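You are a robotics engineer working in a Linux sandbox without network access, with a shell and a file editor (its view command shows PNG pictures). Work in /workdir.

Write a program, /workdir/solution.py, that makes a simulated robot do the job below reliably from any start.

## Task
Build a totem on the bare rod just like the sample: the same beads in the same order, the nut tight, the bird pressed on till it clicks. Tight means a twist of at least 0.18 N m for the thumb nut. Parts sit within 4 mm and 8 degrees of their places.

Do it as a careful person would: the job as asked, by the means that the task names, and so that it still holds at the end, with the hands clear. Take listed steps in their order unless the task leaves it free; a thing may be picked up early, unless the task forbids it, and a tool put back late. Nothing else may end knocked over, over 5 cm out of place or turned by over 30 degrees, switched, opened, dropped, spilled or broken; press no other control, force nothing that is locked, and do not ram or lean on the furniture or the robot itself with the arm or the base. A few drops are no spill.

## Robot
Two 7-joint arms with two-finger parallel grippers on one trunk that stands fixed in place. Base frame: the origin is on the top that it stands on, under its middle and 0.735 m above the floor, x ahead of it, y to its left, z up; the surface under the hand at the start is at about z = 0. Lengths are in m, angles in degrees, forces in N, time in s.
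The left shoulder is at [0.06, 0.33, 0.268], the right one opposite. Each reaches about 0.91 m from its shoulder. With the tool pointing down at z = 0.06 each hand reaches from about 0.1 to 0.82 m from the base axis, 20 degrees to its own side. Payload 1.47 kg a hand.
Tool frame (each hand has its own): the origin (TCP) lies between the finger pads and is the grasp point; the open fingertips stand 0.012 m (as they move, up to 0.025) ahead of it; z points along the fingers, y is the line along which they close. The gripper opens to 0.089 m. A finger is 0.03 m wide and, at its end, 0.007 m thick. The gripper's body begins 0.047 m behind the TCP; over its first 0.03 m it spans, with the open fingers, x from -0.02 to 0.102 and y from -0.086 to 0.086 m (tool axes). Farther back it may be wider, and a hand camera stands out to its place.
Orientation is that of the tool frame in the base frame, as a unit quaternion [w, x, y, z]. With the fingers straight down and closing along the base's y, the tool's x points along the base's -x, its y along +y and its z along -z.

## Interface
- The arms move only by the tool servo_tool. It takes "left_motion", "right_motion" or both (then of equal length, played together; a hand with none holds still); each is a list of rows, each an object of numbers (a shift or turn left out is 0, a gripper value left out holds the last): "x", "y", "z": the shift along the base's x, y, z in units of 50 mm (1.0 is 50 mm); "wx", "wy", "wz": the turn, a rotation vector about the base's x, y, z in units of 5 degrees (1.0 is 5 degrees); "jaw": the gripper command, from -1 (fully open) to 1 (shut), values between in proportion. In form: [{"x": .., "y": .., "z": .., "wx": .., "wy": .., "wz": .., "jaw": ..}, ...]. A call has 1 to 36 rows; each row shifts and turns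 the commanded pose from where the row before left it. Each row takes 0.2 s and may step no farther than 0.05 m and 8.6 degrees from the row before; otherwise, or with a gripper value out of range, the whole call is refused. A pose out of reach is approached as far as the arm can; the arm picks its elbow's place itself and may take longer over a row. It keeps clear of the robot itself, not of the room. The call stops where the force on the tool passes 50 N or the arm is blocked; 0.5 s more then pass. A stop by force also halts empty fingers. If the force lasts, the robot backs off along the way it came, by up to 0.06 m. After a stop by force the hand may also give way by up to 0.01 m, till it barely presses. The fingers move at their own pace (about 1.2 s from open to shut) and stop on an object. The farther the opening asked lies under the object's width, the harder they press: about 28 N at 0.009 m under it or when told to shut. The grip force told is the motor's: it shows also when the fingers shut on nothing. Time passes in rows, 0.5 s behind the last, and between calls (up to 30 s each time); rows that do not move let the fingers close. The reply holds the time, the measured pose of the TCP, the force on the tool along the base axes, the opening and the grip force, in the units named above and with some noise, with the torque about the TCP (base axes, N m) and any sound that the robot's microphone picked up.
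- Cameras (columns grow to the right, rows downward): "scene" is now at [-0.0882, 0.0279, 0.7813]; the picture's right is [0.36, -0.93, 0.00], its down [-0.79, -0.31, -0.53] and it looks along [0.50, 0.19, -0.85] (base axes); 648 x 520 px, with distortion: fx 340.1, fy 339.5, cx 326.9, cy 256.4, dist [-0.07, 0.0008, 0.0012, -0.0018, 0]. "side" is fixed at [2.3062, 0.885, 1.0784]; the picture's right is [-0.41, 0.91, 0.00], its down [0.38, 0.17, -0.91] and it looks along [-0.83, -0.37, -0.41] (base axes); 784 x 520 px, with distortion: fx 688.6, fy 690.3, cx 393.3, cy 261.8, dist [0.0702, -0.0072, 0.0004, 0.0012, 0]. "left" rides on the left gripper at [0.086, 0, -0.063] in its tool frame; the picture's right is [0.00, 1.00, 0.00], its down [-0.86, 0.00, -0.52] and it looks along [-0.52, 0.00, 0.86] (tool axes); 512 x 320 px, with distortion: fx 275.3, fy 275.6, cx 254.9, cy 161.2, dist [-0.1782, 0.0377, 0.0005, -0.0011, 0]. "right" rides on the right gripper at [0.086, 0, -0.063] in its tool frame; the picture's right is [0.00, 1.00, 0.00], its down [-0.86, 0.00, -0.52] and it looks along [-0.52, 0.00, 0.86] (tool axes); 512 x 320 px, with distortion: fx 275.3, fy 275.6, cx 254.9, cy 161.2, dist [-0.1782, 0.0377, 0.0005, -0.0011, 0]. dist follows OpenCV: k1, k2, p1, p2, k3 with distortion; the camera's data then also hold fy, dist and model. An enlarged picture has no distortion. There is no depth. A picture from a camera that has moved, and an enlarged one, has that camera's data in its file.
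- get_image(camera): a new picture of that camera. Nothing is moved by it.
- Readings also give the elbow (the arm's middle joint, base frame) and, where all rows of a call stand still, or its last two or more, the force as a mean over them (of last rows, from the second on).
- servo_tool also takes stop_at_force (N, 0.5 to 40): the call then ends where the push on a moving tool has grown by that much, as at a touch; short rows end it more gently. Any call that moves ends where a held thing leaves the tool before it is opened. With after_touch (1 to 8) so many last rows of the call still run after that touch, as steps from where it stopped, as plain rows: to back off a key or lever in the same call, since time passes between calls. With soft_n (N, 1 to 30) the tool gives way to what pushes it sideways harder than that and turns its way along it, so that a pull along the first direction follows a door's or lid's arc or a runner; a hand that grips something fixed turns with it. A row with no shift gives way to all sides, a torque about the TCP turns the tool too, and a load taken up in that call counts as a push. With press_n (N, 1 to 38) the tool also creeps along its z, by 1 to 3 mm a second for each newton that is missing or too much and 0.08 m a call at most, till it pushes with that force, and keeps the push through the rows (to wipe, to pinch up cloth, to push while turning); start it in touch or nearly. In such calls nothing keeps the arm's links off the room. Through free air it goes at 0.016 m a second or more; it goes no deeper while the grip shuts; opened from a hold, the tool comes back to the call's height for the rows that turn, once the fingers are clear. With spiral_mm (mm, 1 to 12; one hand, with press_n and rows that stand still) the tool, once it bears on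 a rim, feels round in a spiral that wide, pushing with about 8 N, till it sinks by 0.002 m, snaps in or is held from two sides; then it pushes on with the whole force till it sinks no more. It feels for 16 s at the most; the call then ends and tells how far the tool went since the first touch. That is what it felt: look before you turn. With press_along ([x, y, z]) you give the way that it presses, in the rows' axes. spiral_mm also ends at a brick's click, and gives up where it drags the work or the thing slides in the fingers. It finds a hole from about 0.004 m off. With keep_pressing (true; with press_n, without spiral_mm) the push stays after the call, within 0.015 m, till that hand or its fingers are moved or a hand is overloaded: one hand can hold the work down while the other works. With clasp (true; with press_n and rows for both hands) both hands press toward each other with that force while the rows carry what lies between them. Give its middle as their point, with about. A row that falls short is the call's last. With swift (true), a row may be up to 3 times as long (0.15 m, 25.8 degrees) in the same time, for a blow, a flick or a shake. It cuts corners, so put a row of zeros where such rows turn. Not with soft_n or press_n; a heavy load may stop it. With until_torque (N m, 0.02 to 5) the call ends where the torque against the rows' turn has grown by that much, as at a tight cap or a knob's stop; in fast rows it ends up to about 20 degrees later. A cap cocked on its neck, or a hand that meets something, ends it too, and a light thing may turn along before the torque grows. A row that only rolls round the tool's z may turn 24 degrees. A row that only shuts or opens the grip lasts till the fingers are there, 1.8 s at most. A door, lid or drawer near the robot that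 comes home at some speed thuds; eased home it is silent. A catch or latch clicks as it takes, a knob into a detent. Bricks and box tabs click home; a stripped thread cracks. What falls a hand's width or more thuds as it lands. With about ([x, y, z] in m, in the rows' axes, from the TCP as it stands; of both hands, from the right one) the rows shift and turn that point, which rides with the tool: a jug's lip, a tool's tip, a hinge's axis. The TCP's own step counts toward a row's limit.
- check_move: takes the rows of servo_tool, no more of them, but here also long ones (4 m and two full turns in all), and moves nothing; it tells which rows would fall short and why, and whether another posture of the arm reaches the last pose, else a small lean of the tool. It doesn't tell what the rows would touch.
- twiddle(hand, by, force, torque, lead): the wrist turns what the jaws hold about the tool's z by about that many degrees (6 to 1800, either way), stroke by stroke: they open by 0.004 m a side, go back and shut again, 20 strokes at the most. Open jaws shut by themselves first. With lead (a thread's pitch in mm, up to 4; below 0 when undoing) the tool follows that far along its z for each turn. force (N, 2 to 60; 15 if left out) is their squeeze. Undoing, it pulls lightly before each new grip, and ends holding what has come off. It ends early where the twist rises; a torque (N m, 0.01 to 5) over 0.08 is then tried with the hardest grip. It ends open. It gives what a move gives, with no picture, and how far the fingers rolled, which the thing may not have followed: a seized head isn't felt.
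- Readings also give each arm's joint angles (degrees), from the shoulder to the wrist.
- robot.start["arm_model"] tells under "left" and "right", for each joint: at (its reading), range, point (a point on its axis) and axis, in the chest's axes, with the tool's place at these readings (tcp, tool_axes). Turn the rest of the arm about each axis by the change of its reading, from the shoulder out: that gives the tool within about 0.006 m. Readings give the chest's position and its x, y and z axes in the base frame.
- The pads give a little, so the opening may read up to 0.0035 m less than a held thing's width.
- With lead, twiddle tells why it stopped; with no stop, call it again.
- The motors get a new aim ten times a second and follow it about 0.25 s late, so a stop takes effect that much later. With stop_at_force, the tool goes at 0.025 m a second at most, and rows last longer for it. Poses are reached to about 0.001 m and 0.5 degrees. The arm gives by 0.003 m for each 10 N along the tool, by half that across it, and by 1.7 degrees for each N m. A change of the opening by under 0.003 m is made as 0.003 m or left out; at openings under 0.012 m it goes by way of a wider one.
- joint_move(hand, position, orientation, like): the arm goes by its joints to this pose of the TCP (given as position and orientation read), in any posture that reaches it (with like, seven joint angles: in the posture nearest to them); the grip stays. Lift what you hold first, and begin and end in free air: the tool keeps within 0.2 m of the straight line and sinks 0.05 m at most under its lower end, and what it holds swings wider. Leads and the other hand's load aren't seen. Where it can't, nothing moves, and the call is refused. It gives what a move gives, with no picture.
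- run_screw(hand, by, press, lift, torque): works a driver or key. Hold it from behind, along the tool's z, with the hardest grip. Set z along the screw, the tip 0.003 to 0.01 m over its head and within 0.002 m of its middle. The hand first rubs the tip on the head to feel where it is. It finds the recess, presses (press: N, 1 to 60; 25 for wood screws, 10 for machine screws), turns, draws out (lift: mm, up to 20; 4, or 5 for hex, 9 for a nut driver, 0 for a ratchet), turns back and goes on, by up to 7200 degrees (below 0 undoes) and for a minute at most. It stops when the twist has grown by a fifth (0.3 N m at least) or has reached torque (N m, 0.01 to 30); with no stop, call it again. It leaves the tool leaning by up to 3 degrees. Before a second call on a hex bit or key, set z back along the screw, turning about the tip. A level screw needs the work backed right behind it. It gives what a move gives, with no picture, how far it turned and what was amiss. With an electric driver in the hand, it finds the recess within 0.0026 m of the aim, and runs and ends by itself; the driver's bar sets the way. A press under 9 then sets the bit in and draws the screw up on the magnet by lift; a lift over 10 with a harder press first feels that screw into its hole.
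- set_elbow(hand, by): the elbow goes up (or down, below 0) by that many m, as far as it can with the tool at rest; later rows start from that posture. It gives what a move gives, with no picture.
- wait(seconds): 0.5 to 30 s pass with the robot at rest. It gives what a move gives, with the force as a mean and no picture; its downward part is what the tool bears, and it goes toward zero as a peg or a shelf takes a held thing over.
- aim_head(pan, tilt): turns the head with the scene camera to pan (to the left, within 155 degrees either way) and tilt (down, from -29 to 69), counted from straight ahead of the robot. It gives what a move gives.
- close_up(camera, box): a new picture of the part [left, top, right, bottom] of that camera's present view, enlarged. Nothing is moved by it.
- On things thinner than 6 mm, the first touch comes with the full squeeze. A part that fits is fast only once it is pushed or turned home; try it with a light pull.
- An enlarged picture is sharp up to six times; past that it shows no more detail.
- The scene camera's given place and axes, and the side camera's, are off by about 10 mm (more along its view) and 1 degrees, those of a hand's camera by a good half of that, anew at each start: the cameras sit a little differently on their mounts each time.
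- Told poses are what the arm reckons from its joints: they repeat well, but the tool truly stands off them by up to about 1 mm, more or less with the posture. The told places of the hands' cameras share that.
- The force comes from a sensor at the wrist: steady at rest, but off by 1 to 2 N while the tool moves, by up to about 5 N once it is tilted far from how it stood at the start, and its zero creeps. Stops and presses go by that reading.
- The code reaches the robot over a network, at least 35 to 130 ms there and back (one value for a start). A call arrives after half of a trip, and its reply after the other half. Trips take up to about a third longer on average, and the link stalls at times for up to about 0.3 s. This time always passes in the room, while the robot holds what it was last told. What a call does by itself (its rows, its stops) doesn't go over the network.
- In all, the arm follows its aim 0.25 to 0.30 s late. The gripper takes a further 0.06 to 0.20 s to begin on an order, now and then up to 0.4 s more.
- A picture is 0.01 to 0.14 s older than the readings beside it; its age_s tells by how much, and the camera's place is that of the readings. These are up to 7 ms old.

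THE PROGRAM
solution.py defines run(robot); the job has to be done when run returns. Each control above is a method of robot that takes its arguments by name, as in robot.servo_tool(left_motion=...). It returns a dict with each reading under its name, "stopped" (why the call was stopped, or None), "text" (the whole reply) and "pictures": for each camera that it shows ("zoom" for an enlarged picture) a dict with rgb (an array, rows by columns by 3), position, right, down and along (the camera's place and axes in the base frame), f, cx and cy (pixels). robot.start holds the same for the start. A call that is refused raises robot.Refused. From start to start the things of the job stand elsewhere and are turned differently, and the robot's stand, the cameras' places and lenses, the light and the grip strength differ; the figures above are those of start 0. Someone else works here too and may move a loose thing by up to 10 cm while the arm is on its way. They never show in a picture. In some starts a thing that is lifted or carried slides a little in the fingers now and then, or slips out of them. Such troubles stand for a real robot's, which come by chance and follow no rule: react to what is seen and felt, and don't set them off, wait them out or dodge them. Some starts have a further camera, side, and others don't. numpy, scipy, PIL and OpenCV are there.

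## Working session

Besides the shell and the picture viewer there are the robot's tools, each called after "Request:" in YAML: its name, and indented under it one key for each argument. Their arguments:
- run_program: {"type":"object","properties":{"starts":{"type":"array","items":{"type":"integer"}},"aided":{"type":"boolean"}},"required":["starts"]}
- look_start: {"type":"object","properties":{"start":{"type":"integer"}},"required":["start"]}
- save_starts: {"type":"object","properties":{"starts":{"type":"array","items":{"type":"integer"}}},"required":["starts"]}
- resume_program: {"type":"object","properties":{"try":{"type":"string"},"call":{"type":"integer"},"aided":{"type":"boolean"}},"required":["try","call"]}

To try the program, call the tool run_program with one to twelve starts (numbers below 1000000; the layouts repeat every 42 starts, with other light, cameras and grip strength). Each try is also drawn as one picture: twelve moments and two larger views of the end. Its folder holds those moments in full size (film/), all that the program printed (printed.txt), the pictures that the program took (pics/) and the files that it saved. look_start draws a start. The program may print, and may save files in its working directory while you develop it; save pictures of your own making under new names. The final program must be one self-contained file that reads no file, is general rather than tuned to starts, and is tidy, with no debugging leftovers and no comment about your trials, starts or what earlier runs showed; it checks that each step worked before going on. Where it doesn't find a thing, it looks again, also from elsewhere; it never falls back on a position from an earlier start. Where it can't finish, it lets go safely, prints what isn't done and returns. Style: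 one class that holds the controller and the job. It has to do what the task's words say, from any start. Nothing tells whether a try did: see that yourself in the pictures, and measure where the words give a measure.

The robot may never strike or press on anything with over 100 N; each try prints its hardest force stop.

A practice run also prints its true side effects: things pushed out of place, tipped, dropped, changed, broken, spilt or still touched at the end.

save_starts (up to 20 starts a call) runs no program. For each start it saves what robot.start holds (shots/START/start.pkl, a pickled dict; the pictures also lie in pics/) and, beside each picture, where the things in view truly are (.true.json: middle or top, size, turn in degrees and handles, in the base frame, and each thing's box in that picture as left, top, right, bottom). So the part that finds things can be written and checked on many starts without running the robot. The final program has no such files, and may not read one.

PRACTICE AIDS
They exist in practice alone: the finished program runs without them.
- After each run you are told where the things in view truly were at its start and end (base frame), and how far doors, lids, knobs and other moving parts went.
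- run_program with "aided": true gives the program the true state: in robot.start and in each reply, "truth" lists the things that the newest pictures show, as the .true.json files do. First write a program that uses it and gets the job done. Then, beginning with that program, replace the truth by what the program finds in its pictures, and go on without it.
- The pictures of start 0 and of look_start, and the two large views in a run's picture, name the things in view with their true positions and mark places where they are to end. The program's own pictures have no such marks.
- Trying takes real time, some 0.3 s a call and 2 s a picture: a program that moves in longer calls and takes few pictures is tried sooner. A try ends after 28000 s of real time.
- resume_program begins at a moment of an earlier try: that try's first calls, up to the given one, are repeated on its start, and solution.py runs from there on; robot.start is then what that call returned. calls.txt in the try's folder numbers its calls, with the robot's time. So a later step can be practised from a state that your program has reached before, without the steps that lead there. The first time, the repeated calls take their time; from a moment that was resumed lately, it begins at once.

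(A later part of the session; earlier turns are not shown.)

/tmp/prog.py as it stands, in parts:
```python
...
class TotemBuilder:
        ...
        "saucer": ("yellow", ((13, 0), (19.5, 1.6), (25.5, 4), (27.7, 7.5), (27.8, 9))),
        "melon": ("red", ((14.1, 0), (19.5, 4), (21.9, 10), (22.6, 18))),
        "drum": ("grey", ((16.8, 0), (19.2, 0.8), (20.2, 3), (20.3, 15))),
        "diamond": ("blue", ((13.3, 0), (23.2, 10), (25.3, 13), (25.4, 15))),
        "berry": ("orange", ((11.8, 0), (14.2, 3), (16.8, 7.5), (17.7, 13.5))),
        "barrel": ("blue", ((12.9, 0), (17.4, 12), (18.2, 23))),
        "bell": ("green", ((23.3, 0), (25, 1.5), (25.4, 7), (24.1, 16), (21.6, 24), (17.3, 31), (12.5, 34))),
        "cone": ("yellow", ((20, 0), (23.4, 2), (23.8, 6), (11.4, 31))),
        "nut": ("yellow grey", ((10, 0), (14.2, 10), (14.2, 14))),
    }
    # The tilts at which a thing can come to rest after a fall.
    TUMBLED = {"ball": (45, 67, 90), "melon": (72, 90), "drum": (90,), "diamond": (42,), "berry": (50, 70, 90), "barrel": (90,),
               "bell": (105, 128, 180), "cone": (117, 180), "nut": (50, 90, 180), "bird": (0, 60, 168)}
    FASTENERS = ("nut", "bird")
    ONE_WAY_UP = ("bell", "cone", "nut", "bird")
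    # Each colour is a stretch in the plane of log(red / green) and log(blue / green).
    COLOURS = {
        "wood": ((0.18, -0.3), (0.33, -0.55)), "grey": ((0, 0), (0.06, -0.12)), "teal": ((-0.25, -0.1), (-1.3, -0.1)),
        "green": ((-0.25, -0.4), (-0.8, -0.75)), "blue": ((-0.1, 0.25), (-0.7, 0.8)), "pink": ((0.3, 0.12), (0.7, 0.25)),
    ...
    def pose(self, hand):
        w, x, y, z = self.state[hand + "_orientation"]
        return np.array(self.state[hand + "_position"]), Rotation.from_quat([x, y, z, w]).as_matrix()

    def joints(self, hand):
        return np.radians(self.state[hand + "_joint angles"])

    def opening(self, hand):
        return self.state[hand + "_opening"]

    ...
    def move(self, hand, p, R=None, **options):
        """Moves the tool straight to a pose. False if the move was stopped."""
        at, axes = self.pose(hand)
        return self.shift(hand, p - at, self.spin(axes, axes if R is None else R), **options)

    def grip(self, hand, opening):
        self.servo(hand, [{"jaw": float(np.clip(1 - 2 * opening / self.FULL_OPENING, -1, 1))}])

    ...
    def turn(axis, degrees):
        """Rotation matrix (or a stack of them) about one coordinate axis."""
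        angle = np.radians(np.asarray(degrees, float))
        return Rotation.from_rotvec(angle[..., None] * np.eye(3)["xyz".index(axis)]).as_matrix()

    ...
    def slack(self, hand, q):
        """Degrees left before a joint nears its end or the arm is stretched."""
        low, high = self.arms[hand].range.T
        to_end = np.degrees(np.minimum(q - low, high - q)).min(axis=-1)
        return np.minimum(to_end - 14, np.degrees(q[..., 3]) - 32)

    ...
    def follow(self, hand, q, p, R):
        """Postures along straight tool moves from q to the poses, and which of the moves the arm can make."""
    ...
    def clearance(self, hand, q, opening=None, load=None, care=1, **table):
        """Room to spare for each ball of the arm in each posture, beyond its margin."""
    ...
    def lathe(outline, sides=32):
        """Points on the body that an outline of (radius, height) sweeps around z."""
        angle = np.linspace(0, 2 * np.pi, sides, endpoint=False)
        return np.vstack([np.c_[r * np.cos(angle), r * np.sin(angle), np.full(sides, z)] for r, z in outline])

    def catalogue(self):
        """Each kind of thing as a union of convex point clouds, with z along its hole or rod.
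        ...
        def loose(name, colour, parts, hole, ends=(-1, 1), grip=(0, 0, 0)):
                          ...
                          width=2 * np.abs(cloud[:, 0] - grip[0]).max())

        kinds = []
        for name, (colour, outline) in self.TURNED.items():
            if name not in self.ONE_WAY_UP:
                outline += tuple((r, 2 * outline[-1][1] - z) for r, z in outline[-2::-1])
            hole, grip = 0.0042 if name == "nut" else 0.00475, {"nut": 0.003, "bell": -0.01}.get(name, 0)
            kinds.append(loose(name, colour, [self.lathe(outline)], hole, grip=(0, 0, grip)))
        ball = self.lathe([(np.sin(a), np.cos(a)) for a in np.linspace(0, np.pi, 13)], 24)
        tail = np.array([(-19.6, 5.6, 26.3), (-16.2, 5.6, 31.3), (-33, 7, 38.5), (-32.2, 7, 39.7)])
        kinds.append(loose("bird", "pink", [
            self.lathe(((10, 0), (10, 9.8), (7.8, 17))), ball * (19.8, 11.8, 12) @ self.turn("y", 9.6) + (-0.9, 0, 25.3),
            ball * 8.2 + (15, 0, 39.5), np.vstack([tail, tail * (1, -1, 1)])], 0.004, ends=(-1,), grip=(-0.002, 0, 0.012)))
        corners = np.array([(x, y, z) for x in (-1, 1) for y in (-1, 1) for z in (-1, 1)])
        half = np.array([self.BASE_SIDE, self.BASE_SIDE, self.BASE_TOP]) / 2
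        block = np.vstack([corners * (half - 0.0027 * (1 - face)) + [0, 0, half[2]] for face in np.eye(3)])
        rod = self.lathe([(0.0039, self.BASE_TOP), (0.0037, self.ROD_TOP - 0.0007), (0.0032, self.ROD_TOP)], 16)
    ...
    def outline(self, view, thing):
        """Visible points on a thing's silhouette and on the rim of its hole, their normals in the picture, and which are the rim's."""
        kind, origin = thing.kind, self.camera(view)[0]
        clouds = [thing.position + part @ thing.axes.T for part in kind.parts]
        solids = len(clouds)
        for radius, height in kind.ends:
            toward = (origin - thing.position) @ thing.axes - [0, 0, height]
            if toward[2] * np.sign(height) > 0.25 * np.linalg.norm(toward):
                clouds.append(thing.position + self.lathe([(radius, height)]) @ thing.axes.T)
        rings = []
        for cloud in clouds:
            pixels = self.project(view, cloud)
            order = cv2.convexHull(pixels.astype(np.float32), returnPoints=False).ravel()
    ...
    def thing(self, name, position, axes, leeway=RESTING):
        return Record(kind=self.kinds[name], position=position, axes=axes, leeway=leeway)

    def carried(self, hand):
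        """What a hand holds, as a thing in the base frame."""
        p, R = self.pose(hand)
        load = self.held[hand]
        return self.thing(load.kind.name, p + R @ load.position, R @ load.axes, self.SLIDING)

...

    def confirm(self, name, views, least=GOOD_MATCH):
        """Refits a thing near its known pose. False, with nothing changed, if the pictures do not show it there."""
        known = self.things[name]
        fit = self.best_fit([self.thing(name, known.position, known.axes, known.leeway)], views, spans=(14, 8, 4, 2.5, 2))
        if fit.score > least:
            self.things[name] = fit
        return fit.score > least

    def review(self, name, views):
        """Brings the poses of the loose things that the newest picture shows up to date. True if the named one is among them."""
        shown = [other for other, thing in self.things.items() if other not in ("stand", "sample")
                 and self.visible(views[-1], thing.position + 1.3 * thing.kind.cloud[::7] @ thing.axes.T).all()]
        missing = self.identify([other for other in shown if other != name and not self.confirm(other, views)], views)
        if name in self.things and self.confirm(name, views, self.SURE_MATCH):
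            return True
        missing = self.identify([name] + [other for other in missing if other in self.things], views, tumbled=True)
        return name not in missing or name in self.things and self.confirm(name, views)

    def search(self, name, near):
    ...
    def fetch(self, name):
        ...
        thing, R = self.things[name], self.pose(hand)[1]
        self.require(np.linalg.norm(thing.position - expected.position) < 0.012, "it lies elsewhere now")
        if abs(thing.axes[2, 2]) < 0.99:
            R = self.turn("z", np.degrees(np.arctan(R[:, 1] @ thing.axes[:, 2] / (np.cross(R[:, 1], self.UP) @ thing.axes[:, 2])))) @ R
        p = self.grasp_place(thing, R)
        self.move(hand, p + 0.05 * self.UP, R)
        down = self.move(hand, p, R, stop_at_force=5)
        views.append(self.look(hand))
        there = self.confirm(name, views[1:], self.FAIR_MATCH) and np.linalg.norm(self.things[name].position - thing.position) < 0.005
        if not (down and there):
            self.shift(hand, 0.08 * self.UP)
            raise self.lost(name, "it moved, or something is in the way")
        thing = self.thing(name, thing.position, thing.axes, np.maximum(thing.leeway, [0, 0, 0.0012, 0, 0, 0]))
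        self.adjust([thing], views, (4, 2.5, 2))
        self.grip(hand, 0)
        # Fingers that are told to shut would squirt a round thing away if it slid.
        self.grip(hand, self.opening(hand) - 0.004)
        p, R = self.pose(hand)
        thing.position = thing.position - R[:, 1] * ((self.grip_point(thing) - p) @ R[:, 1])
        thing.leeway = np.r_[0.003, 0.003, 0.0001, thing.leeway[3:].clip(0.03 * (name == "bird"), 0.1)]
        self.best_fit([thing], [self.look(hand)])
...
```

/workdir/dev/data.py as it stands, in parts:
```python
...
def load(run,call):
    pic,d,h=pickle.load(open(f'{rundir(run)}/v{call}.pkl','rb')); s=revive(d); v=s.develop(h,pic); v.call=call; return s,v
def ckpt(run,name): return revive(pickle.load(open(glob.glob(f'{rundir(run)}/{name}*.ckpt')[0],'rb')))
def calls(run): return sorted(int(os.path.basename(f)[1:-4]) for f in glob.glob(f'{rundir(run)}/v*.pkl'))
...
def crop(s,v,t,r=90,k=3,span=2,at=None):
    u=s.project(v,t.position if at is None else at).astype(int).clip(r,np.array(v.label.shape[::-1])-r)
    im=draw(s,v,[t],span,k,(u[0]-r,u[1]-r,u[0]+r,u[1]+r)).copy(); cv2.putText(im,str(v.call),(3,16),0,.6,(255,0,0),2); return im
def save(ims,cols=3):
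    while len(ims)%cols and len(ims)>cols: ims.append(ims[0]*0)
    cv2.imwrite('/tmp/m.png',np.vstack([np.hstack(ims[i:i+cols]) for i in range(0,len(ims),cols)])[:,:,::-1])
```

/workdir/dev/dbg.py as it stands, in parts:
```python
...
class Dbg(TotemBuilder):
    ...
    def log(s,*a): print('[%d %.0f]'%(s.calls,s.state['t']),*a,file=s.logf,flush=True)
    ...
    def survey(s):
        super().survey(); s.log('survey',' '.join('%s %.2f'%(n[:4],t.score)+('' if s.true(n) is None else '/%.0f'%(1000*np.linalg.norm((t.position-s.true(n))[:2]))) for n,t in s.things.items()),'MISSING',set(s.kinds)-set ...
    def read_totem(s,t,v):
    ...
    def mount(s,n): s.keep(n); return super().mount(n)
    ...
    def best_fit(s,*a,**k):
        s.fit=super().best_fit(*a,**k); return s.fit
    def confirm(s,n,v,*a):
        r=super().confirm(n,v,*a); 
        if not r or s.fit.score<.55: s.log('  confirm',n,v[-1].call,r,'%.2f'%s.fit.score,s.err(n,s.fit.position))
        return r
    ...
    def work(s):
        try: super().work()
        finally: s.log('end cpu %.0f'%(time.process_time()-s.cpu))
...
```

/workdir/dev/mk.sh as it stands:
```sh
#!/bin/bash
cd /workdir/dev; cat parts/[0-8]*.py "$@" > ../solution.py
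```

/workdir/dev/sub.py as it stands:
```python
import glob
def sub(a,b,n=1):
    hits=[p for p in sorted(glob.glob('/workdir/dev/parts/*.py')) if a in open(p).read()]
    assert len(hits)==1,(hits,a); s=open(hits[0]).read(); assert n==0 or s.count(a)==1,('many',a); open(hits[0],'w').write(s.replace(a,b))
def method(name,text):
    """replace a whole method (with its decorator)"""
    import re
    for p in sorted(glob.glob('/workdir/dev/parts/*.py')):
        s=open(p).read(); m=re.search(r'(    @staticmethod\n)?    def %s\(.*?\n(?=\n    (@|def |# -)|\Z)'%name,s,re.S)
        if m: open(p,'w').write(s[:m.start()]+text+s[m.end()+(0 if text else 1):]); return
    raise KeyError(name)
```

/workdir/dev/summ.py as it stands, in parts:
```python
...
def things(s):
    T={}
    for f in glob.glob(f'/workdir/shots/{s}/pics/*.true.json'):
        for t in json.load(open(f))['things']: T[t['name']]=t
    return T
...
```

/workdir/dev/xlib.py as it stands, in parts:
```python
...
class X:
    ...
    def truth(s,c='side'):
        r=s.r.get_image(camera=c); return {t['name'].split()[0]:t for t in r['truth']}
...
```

```bash
cd /workdir/dev; cat > e.py <<'E'
from sub import *
sub('''    def confirm(self, name, views, least=GOOD_MATCH):
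        """Refits a thing near its known pose. False, with nothing changed, if the pictures do not show it there."""
        known = self.things[name]
        fit = self.best_fit([self.thing(name, known.position, known.axes, known.leeway)], views, spans=(14, 8, 4, 2.5, 2))
''','''    def confirm(self, name, views, least=GOOD_MATCH, flips=(0,)):
        """Refits a thing near its known pose. False, with nothing changed, if the pictures do not show it there."""
        known = self.things[name]
        guesses = [self.thing(name, known.position, known.axes @ self.turn("x", flip), known.leeway) for flip in flips]
        fit = self.best_fit(guesses, views, spans=(14, 8, 4, 2.5, 2))
''')
sub('''name in self.things and self.confirm(name, views)
''','''name in self.things and self.confirm(name, views, self.FAIR_MATCH)
''')
sub('''        there = self.confirm(name, views[1:], self.FAIR_MATCH) and np.linalg.norm(self.things[name].position - thing.position) < 0.005
        if not (down and there):
''','''        # Which way up the nut lies shows only from this close.
        there = self.confirm(name, views[1:], self.FAIR_MATCH, (0, 180) if name == "nut" else (0,))
        if not (down and there and np.linalg.norm(self.things[name].position - thing.position) < 0.005):
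''')
sub('''thing = self.thing(name, thing.position, thing.axes, np.maximum(thing.leeway, [0, 0, 0.0012, 0, 0, 0]))''','''thing = self.thing(name, thing.position, self.things[name].axes, np.maximum(thing.leeway, [0, 0, 0.0012, 0, 0, 0]))''')
E
python e.py; ls ../runs/045_start5[12]/*search*; cat > r_x.py <<'E'
def run(robot):
    f='/workdir/runs/045_start51/227_search.ckpt' if robot.start['left_position'][1]<0 else '/workdir/runs/045_start52/226_search.ckpt'
    s=Dbg(robot,f)
    try: s.mount('nut'); s.log('LAID AT LAST',s.truth['nut'])
    except (RuntimeError,LookupError) as e: s.log('TROUBLE END',e)
    s.log('end')
E
./mk.sh dbg.py r_x.py; python - <<'E'
from data import *
for r,c in(('045_start51','227_search'),('045_start52','226_search')): print(ckpt(r,c).state['left_position'])
E
```

```text
../runs/045_start51/115_search.ckpt
../runs/045_start51/227_search.ckpt
../runs/045_start51/234_search.ckpt
../runs/045_start51/254_search.ckpt
../runs/045_start51/283_search.ckpt
../runs/045_start52/109_search.ckpt
../runs/045_start52/226_search.ckpt
../runs/045_start52/253_search.ckpt
../runs/045_start52/282_search.ckpt
[0.287, -0.0789, 0.1078]
[0.2985, 0.0553, 0.1079]
```

Request:
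resume_program:
  try: "045_start51"
  call: 227
  aided: true

```text
start 51: the program ran to its end; ended at 406 s after 44 calls; force stops 0; side effects: none; picture: runs/046_start51/film.png
truly, at the start (base frame, m): totem stand middle [0.485, 0.151, 0.144], turned 39.0 degrees; ball bead middle [0.203, 0.038, 0.02], turned -126.0 degrees; saucer bead middle [0.53, 0.307, 0.009], turned 73.0 degrees; melon bead middle [0.628, 0.058, 0.018], turned -108.0 degrees; drum bead middle [0.344, 0.257, 0.015], turned -52.0 degrees; diamond bead middle [0.363, 0.072, 0.015], turned 36.0 degrees; bell bead middle [0.727, 0.15, 0.017], turned -37.0 degrees; berry bead middle [0.326, 0.174, 0.014], turned -28.0 degrees; thumb nut middle [0.633, 0.193, 0.007], turned -59.0 degrees; bird finial middle [0.629, 0.287, 0.012], turned 54.0 degrees; sample totem middle [0.317, 0.439, 0.163], turned 23.0 degrees; cone bead middle [0.495, -0.014, 0.016], turned 45.0 degrees; barrel bead middle [0.361, -0.021, 0.023], turned 45.0 degrees
truly, at the end (base frame, m): totem stand middle [0.485, 0.151, 0.144], turned 39.0 degrees; ball bead middle [0.203, 0.038, 0.02], turned -126.0 degrees; saucer bead middle [0.53, 0.307, 0.009], turned 73.0 degrees; melon bead middle [0.628, 0.058, 0.018], turned -108.0 degrees; drum bead middle [0.344, 0.257, 0.015], turned -52.0 degrees; diamond bead middle [0.363, 0.072, 0.015], turned 36.0 degrees; bell bead middle [0.484, 0.15, 0.062], turned 30.0 degrees; berry bead middle [0.326, 0.174, 0.014], turned -28.0 degrees; thumb nut middle [0.485, 0.151, 0.274], turned 177.0 degrees; bird finial middle [0.629, 0.287, 0.012], turned 54.0 degrees; barrel bead middle [0.361, -0.021, 0.023], turned 45.0 degrees; cone bead middle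 [0.495, -0.014, 0.016], turned 45.0 degrees; sample totem middle [0.317, 0.439, 0.163], turned 23.0 degrees
```

Request:
resume_program:
  try: "045_start52"
  call: 226
  aided: true

```text
start 52: the program ran to its end; ended at 495 s after 124 calls; force stops 0; side effects: none; picture: runs/047_start52/film.png
truly, at the start (base frame, m): totem stand middle [0.46, 0.172, 0.144], turned 46.0 degrees; ball bead middle [0.394, 0.042, 0.02], turned 160.0 degrees; saucer bead middle [0.501, 0.307, 0.009], turned 32.0 degrees; melon bead middle [0.582, 0.063, 0.018], turned -107.0 degrees; drum bead middle [0.284, 0.192, 0.015], turned -119.0 degrees; diamond bead middle [0.243, -0.044, 0.015], turned 110.0 degrees; bell bead middle [0.691, 0.25, 0.017], turned -106.0 degrees; berry bead middle [0.605, 0.165, 0.014], turned -25.0 degrees; bird finial middle [0.35, 0.25, 0.012], turned -137.0 degrees; sample totem middle [0.401, 0.419, 0.163], turned 66.0 degrees; barrel bead middle [0.361, -0.021, 0.023], turned 45.0 degrees; cone bead middle [0.495, -0.014, 0.016], turned 45.0 degrees
truly, at the end (base frame, m): totem stand middle [0.46, 0.172, 0.144], turned 46.0 degrees; ball bead middle [0.394, 0.042, 0.02], turned 160.0 degrees; saucer bead middle [0.501, 0.307, 0.009], turned 32.0 degrees; melon bead middle [0.582, 0.063, 0.018], turned -107.0 degrees; drum bead middle [0.284, 0.192, 0.015], turned -119.0 degrees; diamond bead middle [0.243, -0.044, 0.015], turned 110.0 degrees; bell bead middle [0.46, 0.172, 0.062], turned -104.0 degrees; berry bead middle [0.605, 0.165, 0.014], turned -25.0 degrees; thumb nut middle [0.461, 0.172, 0.086], turned -76.0 degrees; bird finial middle [0.35, 0.25, 0.012], turned -137.0 degrees; cone bead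 middle [0.495, -0.014, 0.016], turned 45.0 degrees; barrel bead middle [0.361, -0.021, 0.023], turned 45.0 degrees; sample totem middle [0.401, 0.419, 0.163], turned 66.0 degrees
The nut: it slid to the fingertips.
```

```bash
cd /workdir/dev; for r in 046 047; do grep -v swivel ../runs/${r}_*/log.txt | sed "s/'name.*'centre'//; s/'size.*'tilt'/tilt/" | cut -c1-170 | head -50; echo; done
```

```text
[227 338] ==== CKPT nut cpu 0
[227 338] ==== CKPT search cpu 0
[229 340]   on_rod nut 229 False 0.00 [0. 0. 7.]
[231 342]   on_rod nut 231 False 0.00 [0. 0. 7.]
[231 342] FOUND nut (array([ 0.2899, -0.0791,  0.007 ]), array([-0.,  0.,  1.]), np.float64(0.62), 'err [ 0.9  1.9 -0. ] tilt 180')
[233 346] approach nut left tilt -0 cpu 1
[234 346]   confirm nut 234 False 0.42 err [ 0.4 -0.3 -0. ] tilt 180
[242 354]   load 242 0.68 slide -0.3 turn 0.3 o 0.03 17.2 err [ 0.2  3.2 -0.9] tilt 180
[242 354] ==== CKPT thread cpu 3
[247 360]   load 247 0.65 slide -0.3 turn 2.1 o 0.03 17.1 err [-1.5 -0.4 -0.8] tilt 179
[247 360]   tip 245 0.71 [-0.4  0.2 -0.8] lean -0 err [-1.4  1.8 -1. ] REL(tool) [ 0.8 -2.   0.3]
[250 364]    servo l [0.4859, 0.1539, 0.3156] F [-1.7, 0.3, 0.3] T [-0.02, -0.22, 0.0] o 0.03 17.9 stopped in row 9 (left hand): FORCE 
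[251 366]    servo l [0.4859, 0.1539, 0.3156] F [-1.6, 0.6, 0.5] T [-0.04, -0.22, 0.0] o 0.03 16.4 stopped in row 4 (left hand): FORCE 
[252 376]    servo l [0.4851, 0.1518, 0.2512] F [-1.1, 0.2, -0.5] T [-0.02, -0.17, 0.0] o 0.03 17.0  ['the left tool went since the first touch: [-0.0008, -0.0021, -0.064
[263 394]   load 263 0.50 slide -1.1 turn 1.9 o 0.0276 14.7 err [-1.1  0.8  1.4] tilt 3
[263 394]   tip 261 0.75 [ 0.5 -0.5  1.1] lean 90 err [-0.1  0.8  1. ] REL(tool) [ 0.4 -0.4  0.9]
[266 400]    servo l [0.4612, 0.1418, 0.2951] F [-1.2, 0.5, -0.8] T [0.01, -0.01, -0.09] o 0.0276 15.1 stopped in row 10 (left hand): FORCE 
[267 402]    servo l [0.4608, 0.1422, 0.2883] F [-1.3, 0.3, -0.5] T [0.0, 0.02, -0.08] o 0.0276 14.9 stopped in row 8 (left hand): FORCE 
[268 404]    servo l [0.461, 0.1426, 0.2886] F [-0.9, 0.4, -0.3] T [0.0, 0.02, -0.08] o 0.0276 14.6 stopped in row 2 (left hand): FORCE 
[268 404]   let go, above seat 21 lean 90 F [-0.9  0.4 -0.3]
[271 406]   on_rod nut 271 True 0.39 [-0.4  0.9  7.6]
[271 406] LAID AT LAST {: [0.485, 0.151, 0.274], tilt: 0, 'foot_top_z': [0.267, 0.281]}
[271 406] end

[226 323] ==== CKPT nut cpu 0
[226 323] ==== CKPT search cpu 0
[228 325]   on_rod nut 228 False 0.00 [0. 0. 7.]
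[230 328]   on_rod nut 230 False 0.00 [0. 0. 7.]
[230 328] FOUND nut (array([0.3039, 0.0743, 0.007 ]), array([-0.,  0.,  1.]), np.float64(0.55), 'err [-156.1  -97.7 -306. ] tilt 178')
[232 331] approach nut left tilt -0 cpu 0
[233 331]   confirm nut 233 False 0.50 err [-156.1  -99.2 -306. ] tilt 178
[241 339]   load 241 0.73 slide -0.1 turn 1.1 o 0.0296 17.1 err [-0.2  0.2 -0.8] tilt 180
[241 339] ==== CKPT thread cpu 2
[246 344]   load 246 0.75 slide 0.4 turn 2.7 o 0.0296 17.2 err [0.7 0.1 0.2] tilt 180
[250 347]   load 250 0.75 slide 0.3 turn 0.4 o 0.0296 17.5 err [ 0.5  0.3 -0. ] tilt 177
[250 347]   tip 248 0.76 [0.6 0.4 0.5] lean -1 err [0.4 1.2 0.3] REL(tool) [ 0.6 -0.7 -0.3]
[253 352]    servo l [0.4621, 0.1733, 0.3079] F [0.4, -1.4, -0.9] T [0.05, 0.03, 0.01] o 0.0296 17.4 stopped in row 14 (left hand): FORCE 
[268 371] TROUBLE it slid to the fingertips
[268 371]   load 268 0.60 slide 3.9 turn 3.3 o 0.0276 15.9 err [-0.3 -0.6  0.5] tilt 2
[273 382]    servo l [0.295, 0.0381, 0.0377] F [0.5, -0.4, -0.4] T [0.06, 0.06, 0.0] o 0.0276 15.9 stopped in row 3 (left hand): FORCE 
[273 382]   let go, above seat -253 lean 0 F [ 0.5 -0.4 -0.4]
[275 384] ==== CKPT search cpu 4
[277 385]   on_rod nut 277 False 0.00 [0. 0. 7.]
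[279 386]   on_rod nut 279 False 0.00 [0. 0. 7.]
[279 386] FOUND nut (array([0.2947, 0.0407, 0.0142]), array([-0.1361,  0.9895,  0.0484]), np.float64(0.5), 'err [ 0.7 -0.3  0.2] tilt 90')
[281 389] approach nut left tilt -0 cpu 0
[285 393]   confirm nut 285 True 0.51 err [-0.1  3.3  0.1] tilt 90
[290 397]   load 290 0.54 slide -0.2 turn 0.7 o 0.0276 17.5 err [0.7 3.3 1. ] tilt 90
[290 397] ==== CKPT thread cpu 5
[296 405]   load 296 0.59 slide -0.0 turn 2.1 o 0.0276 17.5 err [ 0.1  0.9 -2.4] tilt 170
[296 405]   tip 294 0.74 [ 0.6  1.6 -2.4] lean -100 err [ 0.9  3.4 -2.6] REL(tool) [-0.6 -0.6  2.5]
[299 409]    servo l [0.4547, 0.1639, 0.29] F [-0.1, -0.5, 0.8] T [-0.02, -0.11, -0.17] o 0.0276 17.1 stopped in row 7 (left hand): FORCE 
[300 410]    servo l [0.4546, 0.1638, 0.2899] F [0.0, -0.6, 1.1] T [-0.06, -0.08, -0.16] o 0.0276 17.1 stopped in row 4 (left hand): FORCE 
[301 425]    servo l [0.4539, 0.1609, 0.2788] F [-0.1, -0.2, 0.7] T [-0.03, -0.07, -0.2] o 0.0276 17.2 stopped in row 2 (left hand): it sank and bears again, or is held f
[302 426]    servo l [0.4539, 0.1609, 0.2787] F [0.1, -0.4, 0.5] T [-0.05, -0.05, -0.16] o 0.0276 17.6 stopped in row 3 (left hand): FORCE 
[302 426]   let go, above seat 15 lean -100 F [ 0.1 -0.4  0.5]
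[303 428]    servo l [0.4539, 0.1609, 0.2786] F [0.0, -0.4, 0.2] T [-0.04, -0.09, -0.16] o 0.0421 0.2  ['heard: thud']
[305 429]   on_rod nut 305 False 0.09 [ 0.5 -0.1  7.8]
[305 429] ==== CKPT search cpu 6
[309 435]   on_rod nut 309 False 0.00 [0. 0. 7.]
[313 443]   on_rod nut 313 False 0.00 [0. 0. 7.]
[313 443]   confirm diamond 313 True 0.52 err [ 0.7  0.4 -0. ] tilt 0
[315 444]   on_rod nut 315 False 0.00 [0. 0. 7.]
[318 449]   on_rod nut 318 False 0.00 [0. 0. 7.]
[321 452]   on_rod nut 321 False 0.05 [-0.6  0.1  6. ]
[325 460]   on_rod nut 325 False 0.12 [-0.3 -1.5  3.8]
[327 462]   on_rod nut 327 False 0.09 [1.1 1.3 4.5]
[330 465]   on_rod nut 330 False 0.00 [0. 0. 7.]
[336 475]   on_rod nut 336 False 0.00 [0. 0. 7.]
[338 476]   on_rod nut 338 False 0.00 [0. 0. 7.]
[340 478]   on_rod nut 340 False 0.00 [0. 0. 7.]
[344 485]   on_rod nut 344 False 0.00 [0. 0. 7.]
[347 489]   on_rod nut 347 False 0.05 [-0.3 -0.4  6.5]
[350 495]   on_rod nut 350 False 0.00 [0. 0. 7.]
```

```bash
cd /workdir/dev; cat > t2.py <<'E'
from data import *
def true_kind(s,head=((8.5,4.5),(14.8,6.3),(14.8,13),(14,14)),r=8.5):
    k=Record(**s.kinds['nut'].__dict__); k.parts=[s.lathe(o)/1000-[0,0,.007] for o in(head,((r,0),(r,6)))]; return k
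ims=[]
for run,lo,hi,wrong in(('045_start50',190,216,0),('045_start57',133,157,0),('047_start52',276,297,1)):
    ref=None
    for c in calls(run)[::-1]:
        if not lo<=c<=hi: continue
        s,v=load(run,c)
        t=s.carried('left') if s.held['left'] else s.things.get('nut',ref)
        if t is None: continue
        if not s.held['left']: ref=t
        A=t.axes@s.turn('x',180*wrong); out=[]; d=np.linalg.norm(t.position-v.position)
        for k in(s.kinds['nut'],true_kind(s)):
            f=[s.best_fit([Record(kind=k,position=t.position,axes=A@s.turn('x',a),leeway=t.leeway)],[v],spans=(14,8,4,2.5,2)) for a in(0,180)]
            out.append('%.2f/%.2f'%(f[0].score,f[1].score))
        print(run,c,'%.2f'%d,'held' if s.held['left'] else '',out)
        r=int(.026*v.f/d); ims.append(cv2.resize(crop(s,v,f[0],r,k=6),(200,200),interpolation=cv2.INTER_AREA))
save(ims,8)
E
python t2.py
```

```text
045_start50 210 0.11 held ['0.52/0.41', '0.49/0.29']
045_start50 208 0.11 held ['0.53/0.41', '0.47/0.27']
045_start50 204 0.11 held ['0.49/0.42', '0.49/0.35']
045_start50 202 0.11  ['0.58/0.44', '0.56/0.42']
045_start50 199 0.11  ['0.57/0.44', '0.62/0.48']
045_start50 196 0.18  ['0.49/0.21', '0.54/0.23']
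045_start50 193 0.35  ['0.26/0.23', '0.31/0.16']
045_start50 191 0.35  ['0.45/0.24', '0.56/0.34']
045_start57 151 0.11 held ['0.57/0.48', '0.56/0.51']
045_start57 149 0.11 held ['0.56/0.42', '0.51/0.27']
045_start57 146 0.11 held ['0.73/0.43', '0.70/0.39']
045_start57 144 0.12  ['0.73/0.50', '0.68/0.48']
045_start57 141 0.11  ['0.72/0.47', '0.79/0.61']
045_start57 138 0.18  ['0.51/0.19', '0.58/0.19']
045_start57 135 0.35  ['0.48/0.31', '0.50/0.24']
047_start52 296 0.11 held ['0.58/0.59', '0.64/0.61']
047_start52 294 0.11 held ['0.64/0.59', '0.60/0.59']
047_start52 290 0.11 held ['0.51/0.53', '0.46/0.59']
047_start52 288 0.12  ['0.73/0.53', '0.71/0.58']
047_start52 285 0.11  ['0.51/0.39', '0.61/0.79']
047_start52 282 0.18  ['0.16/0.55', '0.23/0.63']
047_start52 279 0.35  ['0.30/0.44', '0.25/0.48']
047_start52 277 0.35  ['0.30/0.45', '0.26/0.49']
```

View /tmp/m.png

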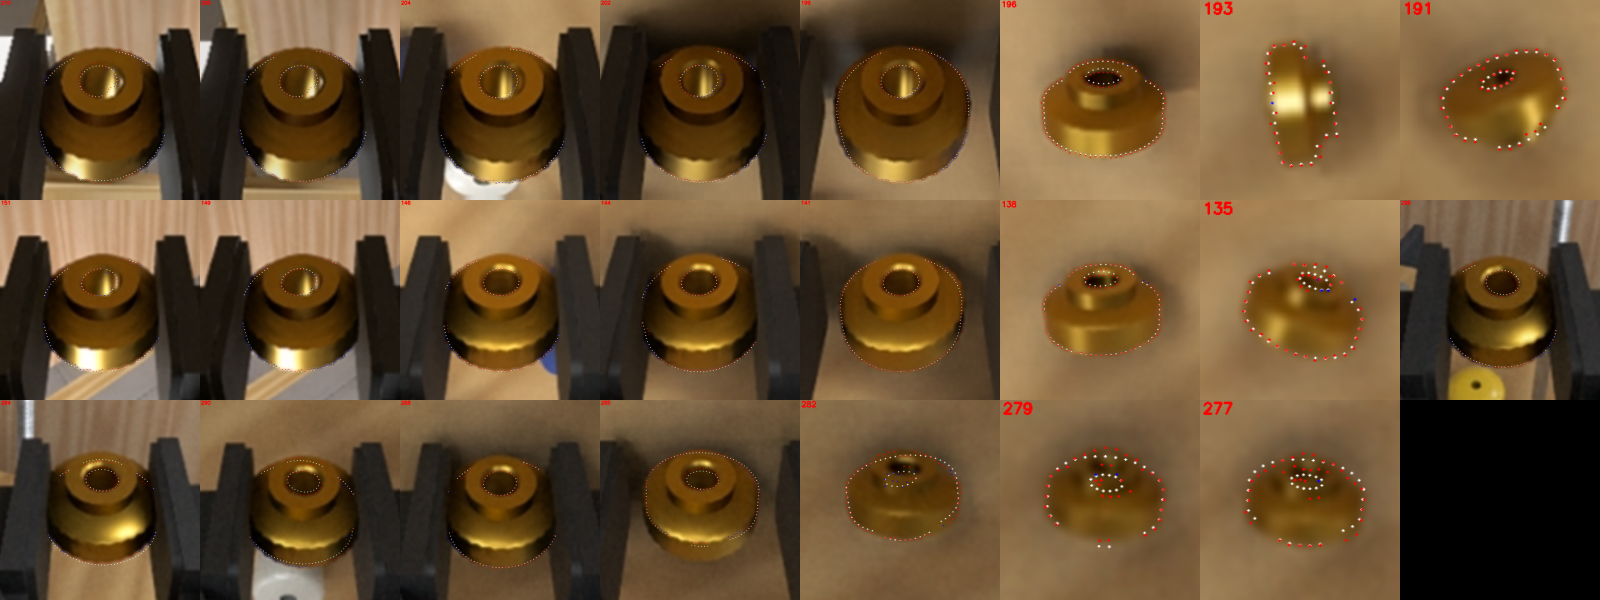

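```bash
cd /workdir/dev; cat > e.py <<'E'
from sub import *
sub('''        "nut": ("yellow grey", ((10, 0), (14.2, 10), (14.2, 14))),
    }
''','''        "nut": ("yellow grey", ((8.5, 0), (14.9, 6), (14.9, 13), (14, 14))),
    }
    # From above, the nut's flanks merge with its shadow, so it looks slimmer.
    SLIM_NUT = ((10, 0), (14.2, 10), (14.2, 14))
''')
sub('''        ball = self.lathe([(np.sin''','''        kinds.append(loose("slim nut", "yellow", [self.lathe(self.SLIM_NUT)], 0.0042))
        ball = self.lathe([(np.sin''')
sub('''        clouds = [thing.position + part @ thing.axes.T for part in kind.parts]
''','''        slim = kind.name == "nut" and (origin - thing.position) @ thing.axes[:, 2] > 0.03
        clouds = [thing.position + part @ thing.axes.T for part in (self.kinds["slim nut"] if slim else kind).parts]
''')
E
python e.py; sed -i "s/-{'rod'}/-{'rod','slim nut'}/" dbg.py; python t2.py | cut -c1-45; cat > t3.py <<'E'
from data import *
D=pickle.load(open('/tmp/nuts.pkl','rb'))
kinds=D[0][2].catalogue(); R=[]
for run,c,s,v,p,fl,d in D:
    s.kinds=kinds; w=Record(**v.__dict__); w.rgb=v.rgb.astype(np.float32)
    f=[s.best_fit([s.thing('nut',p,s.turn('x',a))],[w],spans=(10,6,4,2.5,2)) for a in((180,0) if fl else (0,180))]
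    R.append((fl,np.searchsorted([.135,.25],d),f[0].score,f[1].score,1000*np.linalg.norm(f[0].position-p)))
R=np.array(R)
for fl in(0,1):
    print('   ','flip' if fl else 'up  ',' | '.join('%.2f %.2f lead %.2f %.2f %.2f e%.1f'%(*np.percentile(r[:,2],[5,50]),*np.percentile(r[:,2]-r[:,3],[0,5,50]),np.median(r[:,4])) for r in[R[(R[:,0]==fl)&(R[:,1]==k)] for k in range(3)]))
E
python t3.py
```

```text
045_start50 210 0.11 held ['0.55/0.41', '0.49
045_start50 208 0.11 held ['0.54/0.41', '0.47
045_start50 204 0.11 held ['0.58/0.42', '0.49
045_start50 202 0.11  ['0.55/0.44', '0.56/0.4
045_start50 199 0.11  ['0.60/0.44', '0.62/0.4
045_start50 196 0.18  ['0.60/0.21', '0.54/0.2
045_start50 193 0.35  ['0.32/0.19', '0.31/0.2
045_start50 191 0.35  ['0.45/0.36', '0.45/0.3
045_start57 151 0.11 held ['0.59/0.48', '0.56
045_start57 149 0.11 held ['0.57/0.42', '0.51
045_start57 146 0.11 held ['0.74/0.43', '0.70
045_start57 144 0.12  ['0.68/0.50', '0.68/0.5
045_start57 141 0.11  ['0.77/0.47', '0.79/0.4
045_start57 138 0.18  ['0.59/0.21', '0.58/0.2
045_start57 135 0.35  ['0.51/0.31', '0.50/0.3
047_start52 296 0.11 held ['0.67/0.59', '0.64
047_start52 294 0.11 held ['0.72/0.59', '0.60
047_start52 290 0.11 held ['0.52/0.53', '0.46
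047_start52 288 0.12  ['0.71/0.53', '0.71/0.5
047_start52 285 0.11  ['0.51/0.76', '0.51/0.7
047_start52 282 0.18  ['0.16/0.67', '0.16/0.6
047_start52 279 0.35  ['0.30/0.53', '0.30/0.4
047_start52 277 0.35  ['0.30/0.51', '0.30/0.4
    up   0.70 0.79 lead 0.21 0.24 0.38 e1.1 | 0.56 0.70 lead 0.11 0.36 0.47 e1.7 | 0.33 0.59 lead -0.00 0.05 0.34 e1.1
    flip 0.66 0.67 lead 0.27 0.27 0.27 e2.0 | 0.42 0.67 lead -0.06 -0.02 0.30 e1.8 | 0.63 0.67 lead 0.05 0.05 0.08 e2.3
```

```bash
cd /workdir/dev; ./mk.sh dbg.py r_x.py
```

```text
(no output)
```

Request:
resume_program:
  try: "045_start52"
  call: 226
  aided: true

```text
start 52: the program ran to its end; ended at 380 s after 44 calls; force stops 0; side effects: none; picture: runs/048_start52/film.png
truly, at the start (base frame, m): totem stand middle [0.46, 0.172, 0.144], turned 46.0 degrees; ball bead middle [0.394, 0.042, 0.02], turned 160.0 degrees; saucer bead middle [0.501, 0.307, 0.009], turned 32.0 degrees; melon bead middle [0.582, 0.063, 0.018], turned -107.0 degrees; drum bead middle [0.284, 0.192, 0.015], turned -119.0 degrees; diamond bead middle [0.243, -0.044, 0.015], turned 110.0 degrees; bell bead middle [0.691, 0.25, 0.017], turned -106.0 degrees; berry bead middle [0.605, 0.165, 0.014], turned -25.0 degrees; bird finial middle [0.35, 0.25, 0.012], turned -137.0 degrees; sample totem middle [0.401, 0.419, 0.163], turned 66.0 degrees; barrel bead middle [0.361, -0.021, 0.023], turned 45.0 degrees; cone bead middle [0.495, -0.014, 0.016], turned 45.0 degrees
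truly, at the end (base frame, m): totem stand middle [0.46, 0.172, 0.144], turned 46.0 degrees; ball bead middle [0.394, 0.042, 0.02], turned 160.0 degrees; saucer bead middle [0.501, 0.307, 0.009], turned 32.0 degrees; melon bead middle [0.582, 0.063, 0.018], turned -107.0 degrees; drum bead middle [0.284, 0.192, 0.015], turned -119.0 degrees; diamond bead middle [0.243, -0.044, 0.015], turned 110.0 degrees; bell bead middle [0.46, 0.172, 0.062], turned -104.0 degrees; berry bead middle [0.605, 0.165, 0.014], turned -25.0 degrees; thumb nut middle [0.46, 0.172, 0.274], turned -162.0 degrees; bird finial middle [0.35, 0.25, 0.012], turned -137.0 degrees; barrel bead middle [0.361, -0.021, 0.023], turned 45.0 degrees; cone bead middle [0.495, -0.014, 0.016], turned 45.0 degrees; sample totem middle [0.401, 0.419, 0.163], turned 66.0 degrees
```

```bash
cd /workdir/dev; for r in 048; do grep -v swivel ../runs/${r}_*/log.txt | sed "s/'name.*'centre'//; s/'size.*'tilt'/tilt/" | cut -c1-170 | head -50; echo; done
```

```text
[226 323] ==== CKPT nut cpu 0
[226 323] ==== CKPT search cpu 0
[228 325]   on_rod nut 228 False 0.00 [ 0.9 -0.3  8.1]
[230 328]   on_rod nut 230 False 0.00 [0. 0. 7.]
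[230 328] FOUND nut (array([0.3041, 0.075 , 0.007 ]), array([0., 0., 1.]), np.float64(0.59), 'err [-155.9  -97.  -306. ] tilt 178')
[232 332] approach nut left tilt -0 cpu 1
[233 332]   confirm nut 233 False 0.47 err [-156.2  -99.4 -306. ] tilt 178
[236 336]   confirm nut 236 True 0.53 err [-157.3  -95.5 -306. ] tilt 178
[241 340]   load 241 0.77 slide 0.1 turn 3.0 o 0.0296 17.6 err [-0.2  0.3 -0.1] tilt 180
[241 340] ==== CKPT thread cpu 2
[246 345]   load 246 0.84 slide 0.7 turn 1.0 o 0.0296 17.2 err [0.1 0.  0. ] tilt 177
[246 345]   tip 244 0.76 [ 0.1  0.  -0.4] lean -3 err [-0.4  0.6 -0.6] REL(tool) [-0.  -0.7  0.6]
[263 369]   load 263 0.62 slide 2.0 turn 0.8 o 0.0276 16.0 err [-1.3 -0.2 -3.7] tilt 4
[263 369]   tip 261 0.79 [ 0.3  0.  -0.1] lean 90 err [ 0.1  0.6 -0.4] REL(tool) [-3.3 -0.5  1.5]
[267 377]    servo l [0.4417, 0.1565, 0.2716] F [0.4, -0.5, 0.8] T [0.06, -0.05, -0.15] o 0.0281 16.4 stopped in row 9 (left hand): FORCE 
[267 377]   let go, above seat 4 lean 90 F [ 0.4 -0.5  0.8]
[270 380]   on_rod nut 270 True 0.54 [-0.1 -0.2  8. ]
[270 380] LAID AT LAST {: [0.46, 0.172, 0.274], tilt: 0, 'foot_top_z': [0.267, 0.281]}
[270 380] end
```

```bash
cd /workdir/dev; cat > r_drop.py <<'E'
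class Drop(Dbg):
    """lets each thing fall once from a tilted hand, to exercise the recovery"""
    gaps=False
    def fetch(s,n):
        h=super().fetch(n)
        if n in s.todo:
            s.todo.remove(n); R=s.pose(h)[1]; a=s.rng.uniform(0,2*np.pi); ang=s.rng.uniform(.5,1.0)
            load=s.held[h]; p=s.pose(h)[0]
            for k in range(12):
                a+=.5; R2=Rotation.from_rotvec(ang*np.array([np.cos(a),np.sin(a),0])).as_matrix()@R
                path,able=s.follow(h,s.joints(h)[None],p[None]-[0,0,.02],R2[None])
                if able[0] and s.slack(h,path).min()>0 and s.clearance(h,path,load=load).min()>0: s.move(h,p-[0,0,.02],R2); break
            s.grip(h,s.opening(h)+.02); s.log('LAYING',n,k); raise RuntimeError('dropped for the test')
        return h
    def on_rod(s,n,v):
        t=s.truth.get(n)
        if s.gaps and t and np.linalg.norm((t['centre']-s.things['stand'].position)[:2])<.005: s.threaded.append(n); return True
        return super().on_rod(n,v)
    def tighten(s): s.things['stand']; s.log('LAID nut',s.truth['nut']['centre'],s.truth['nut']['tilt']); s.gaps or super().tighten()
    def mount(s,n):
        try: super().mount(n)
        except (RuntimeError,LookupError) as e: s.log('TROUBLE END',e); s.gaps=True; s.threaded.append(n)
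def run(robot):
    s=Drop(robot); s.rng=np.random.default_rng(int(robot.start['left_position'][0]*10000)); s.todo='ball saucer melon drum diamond bell berry nut bird'.split(); s.work()
E
./mk.sh dbg.py r_drop.py
```

```text
(no output)
```

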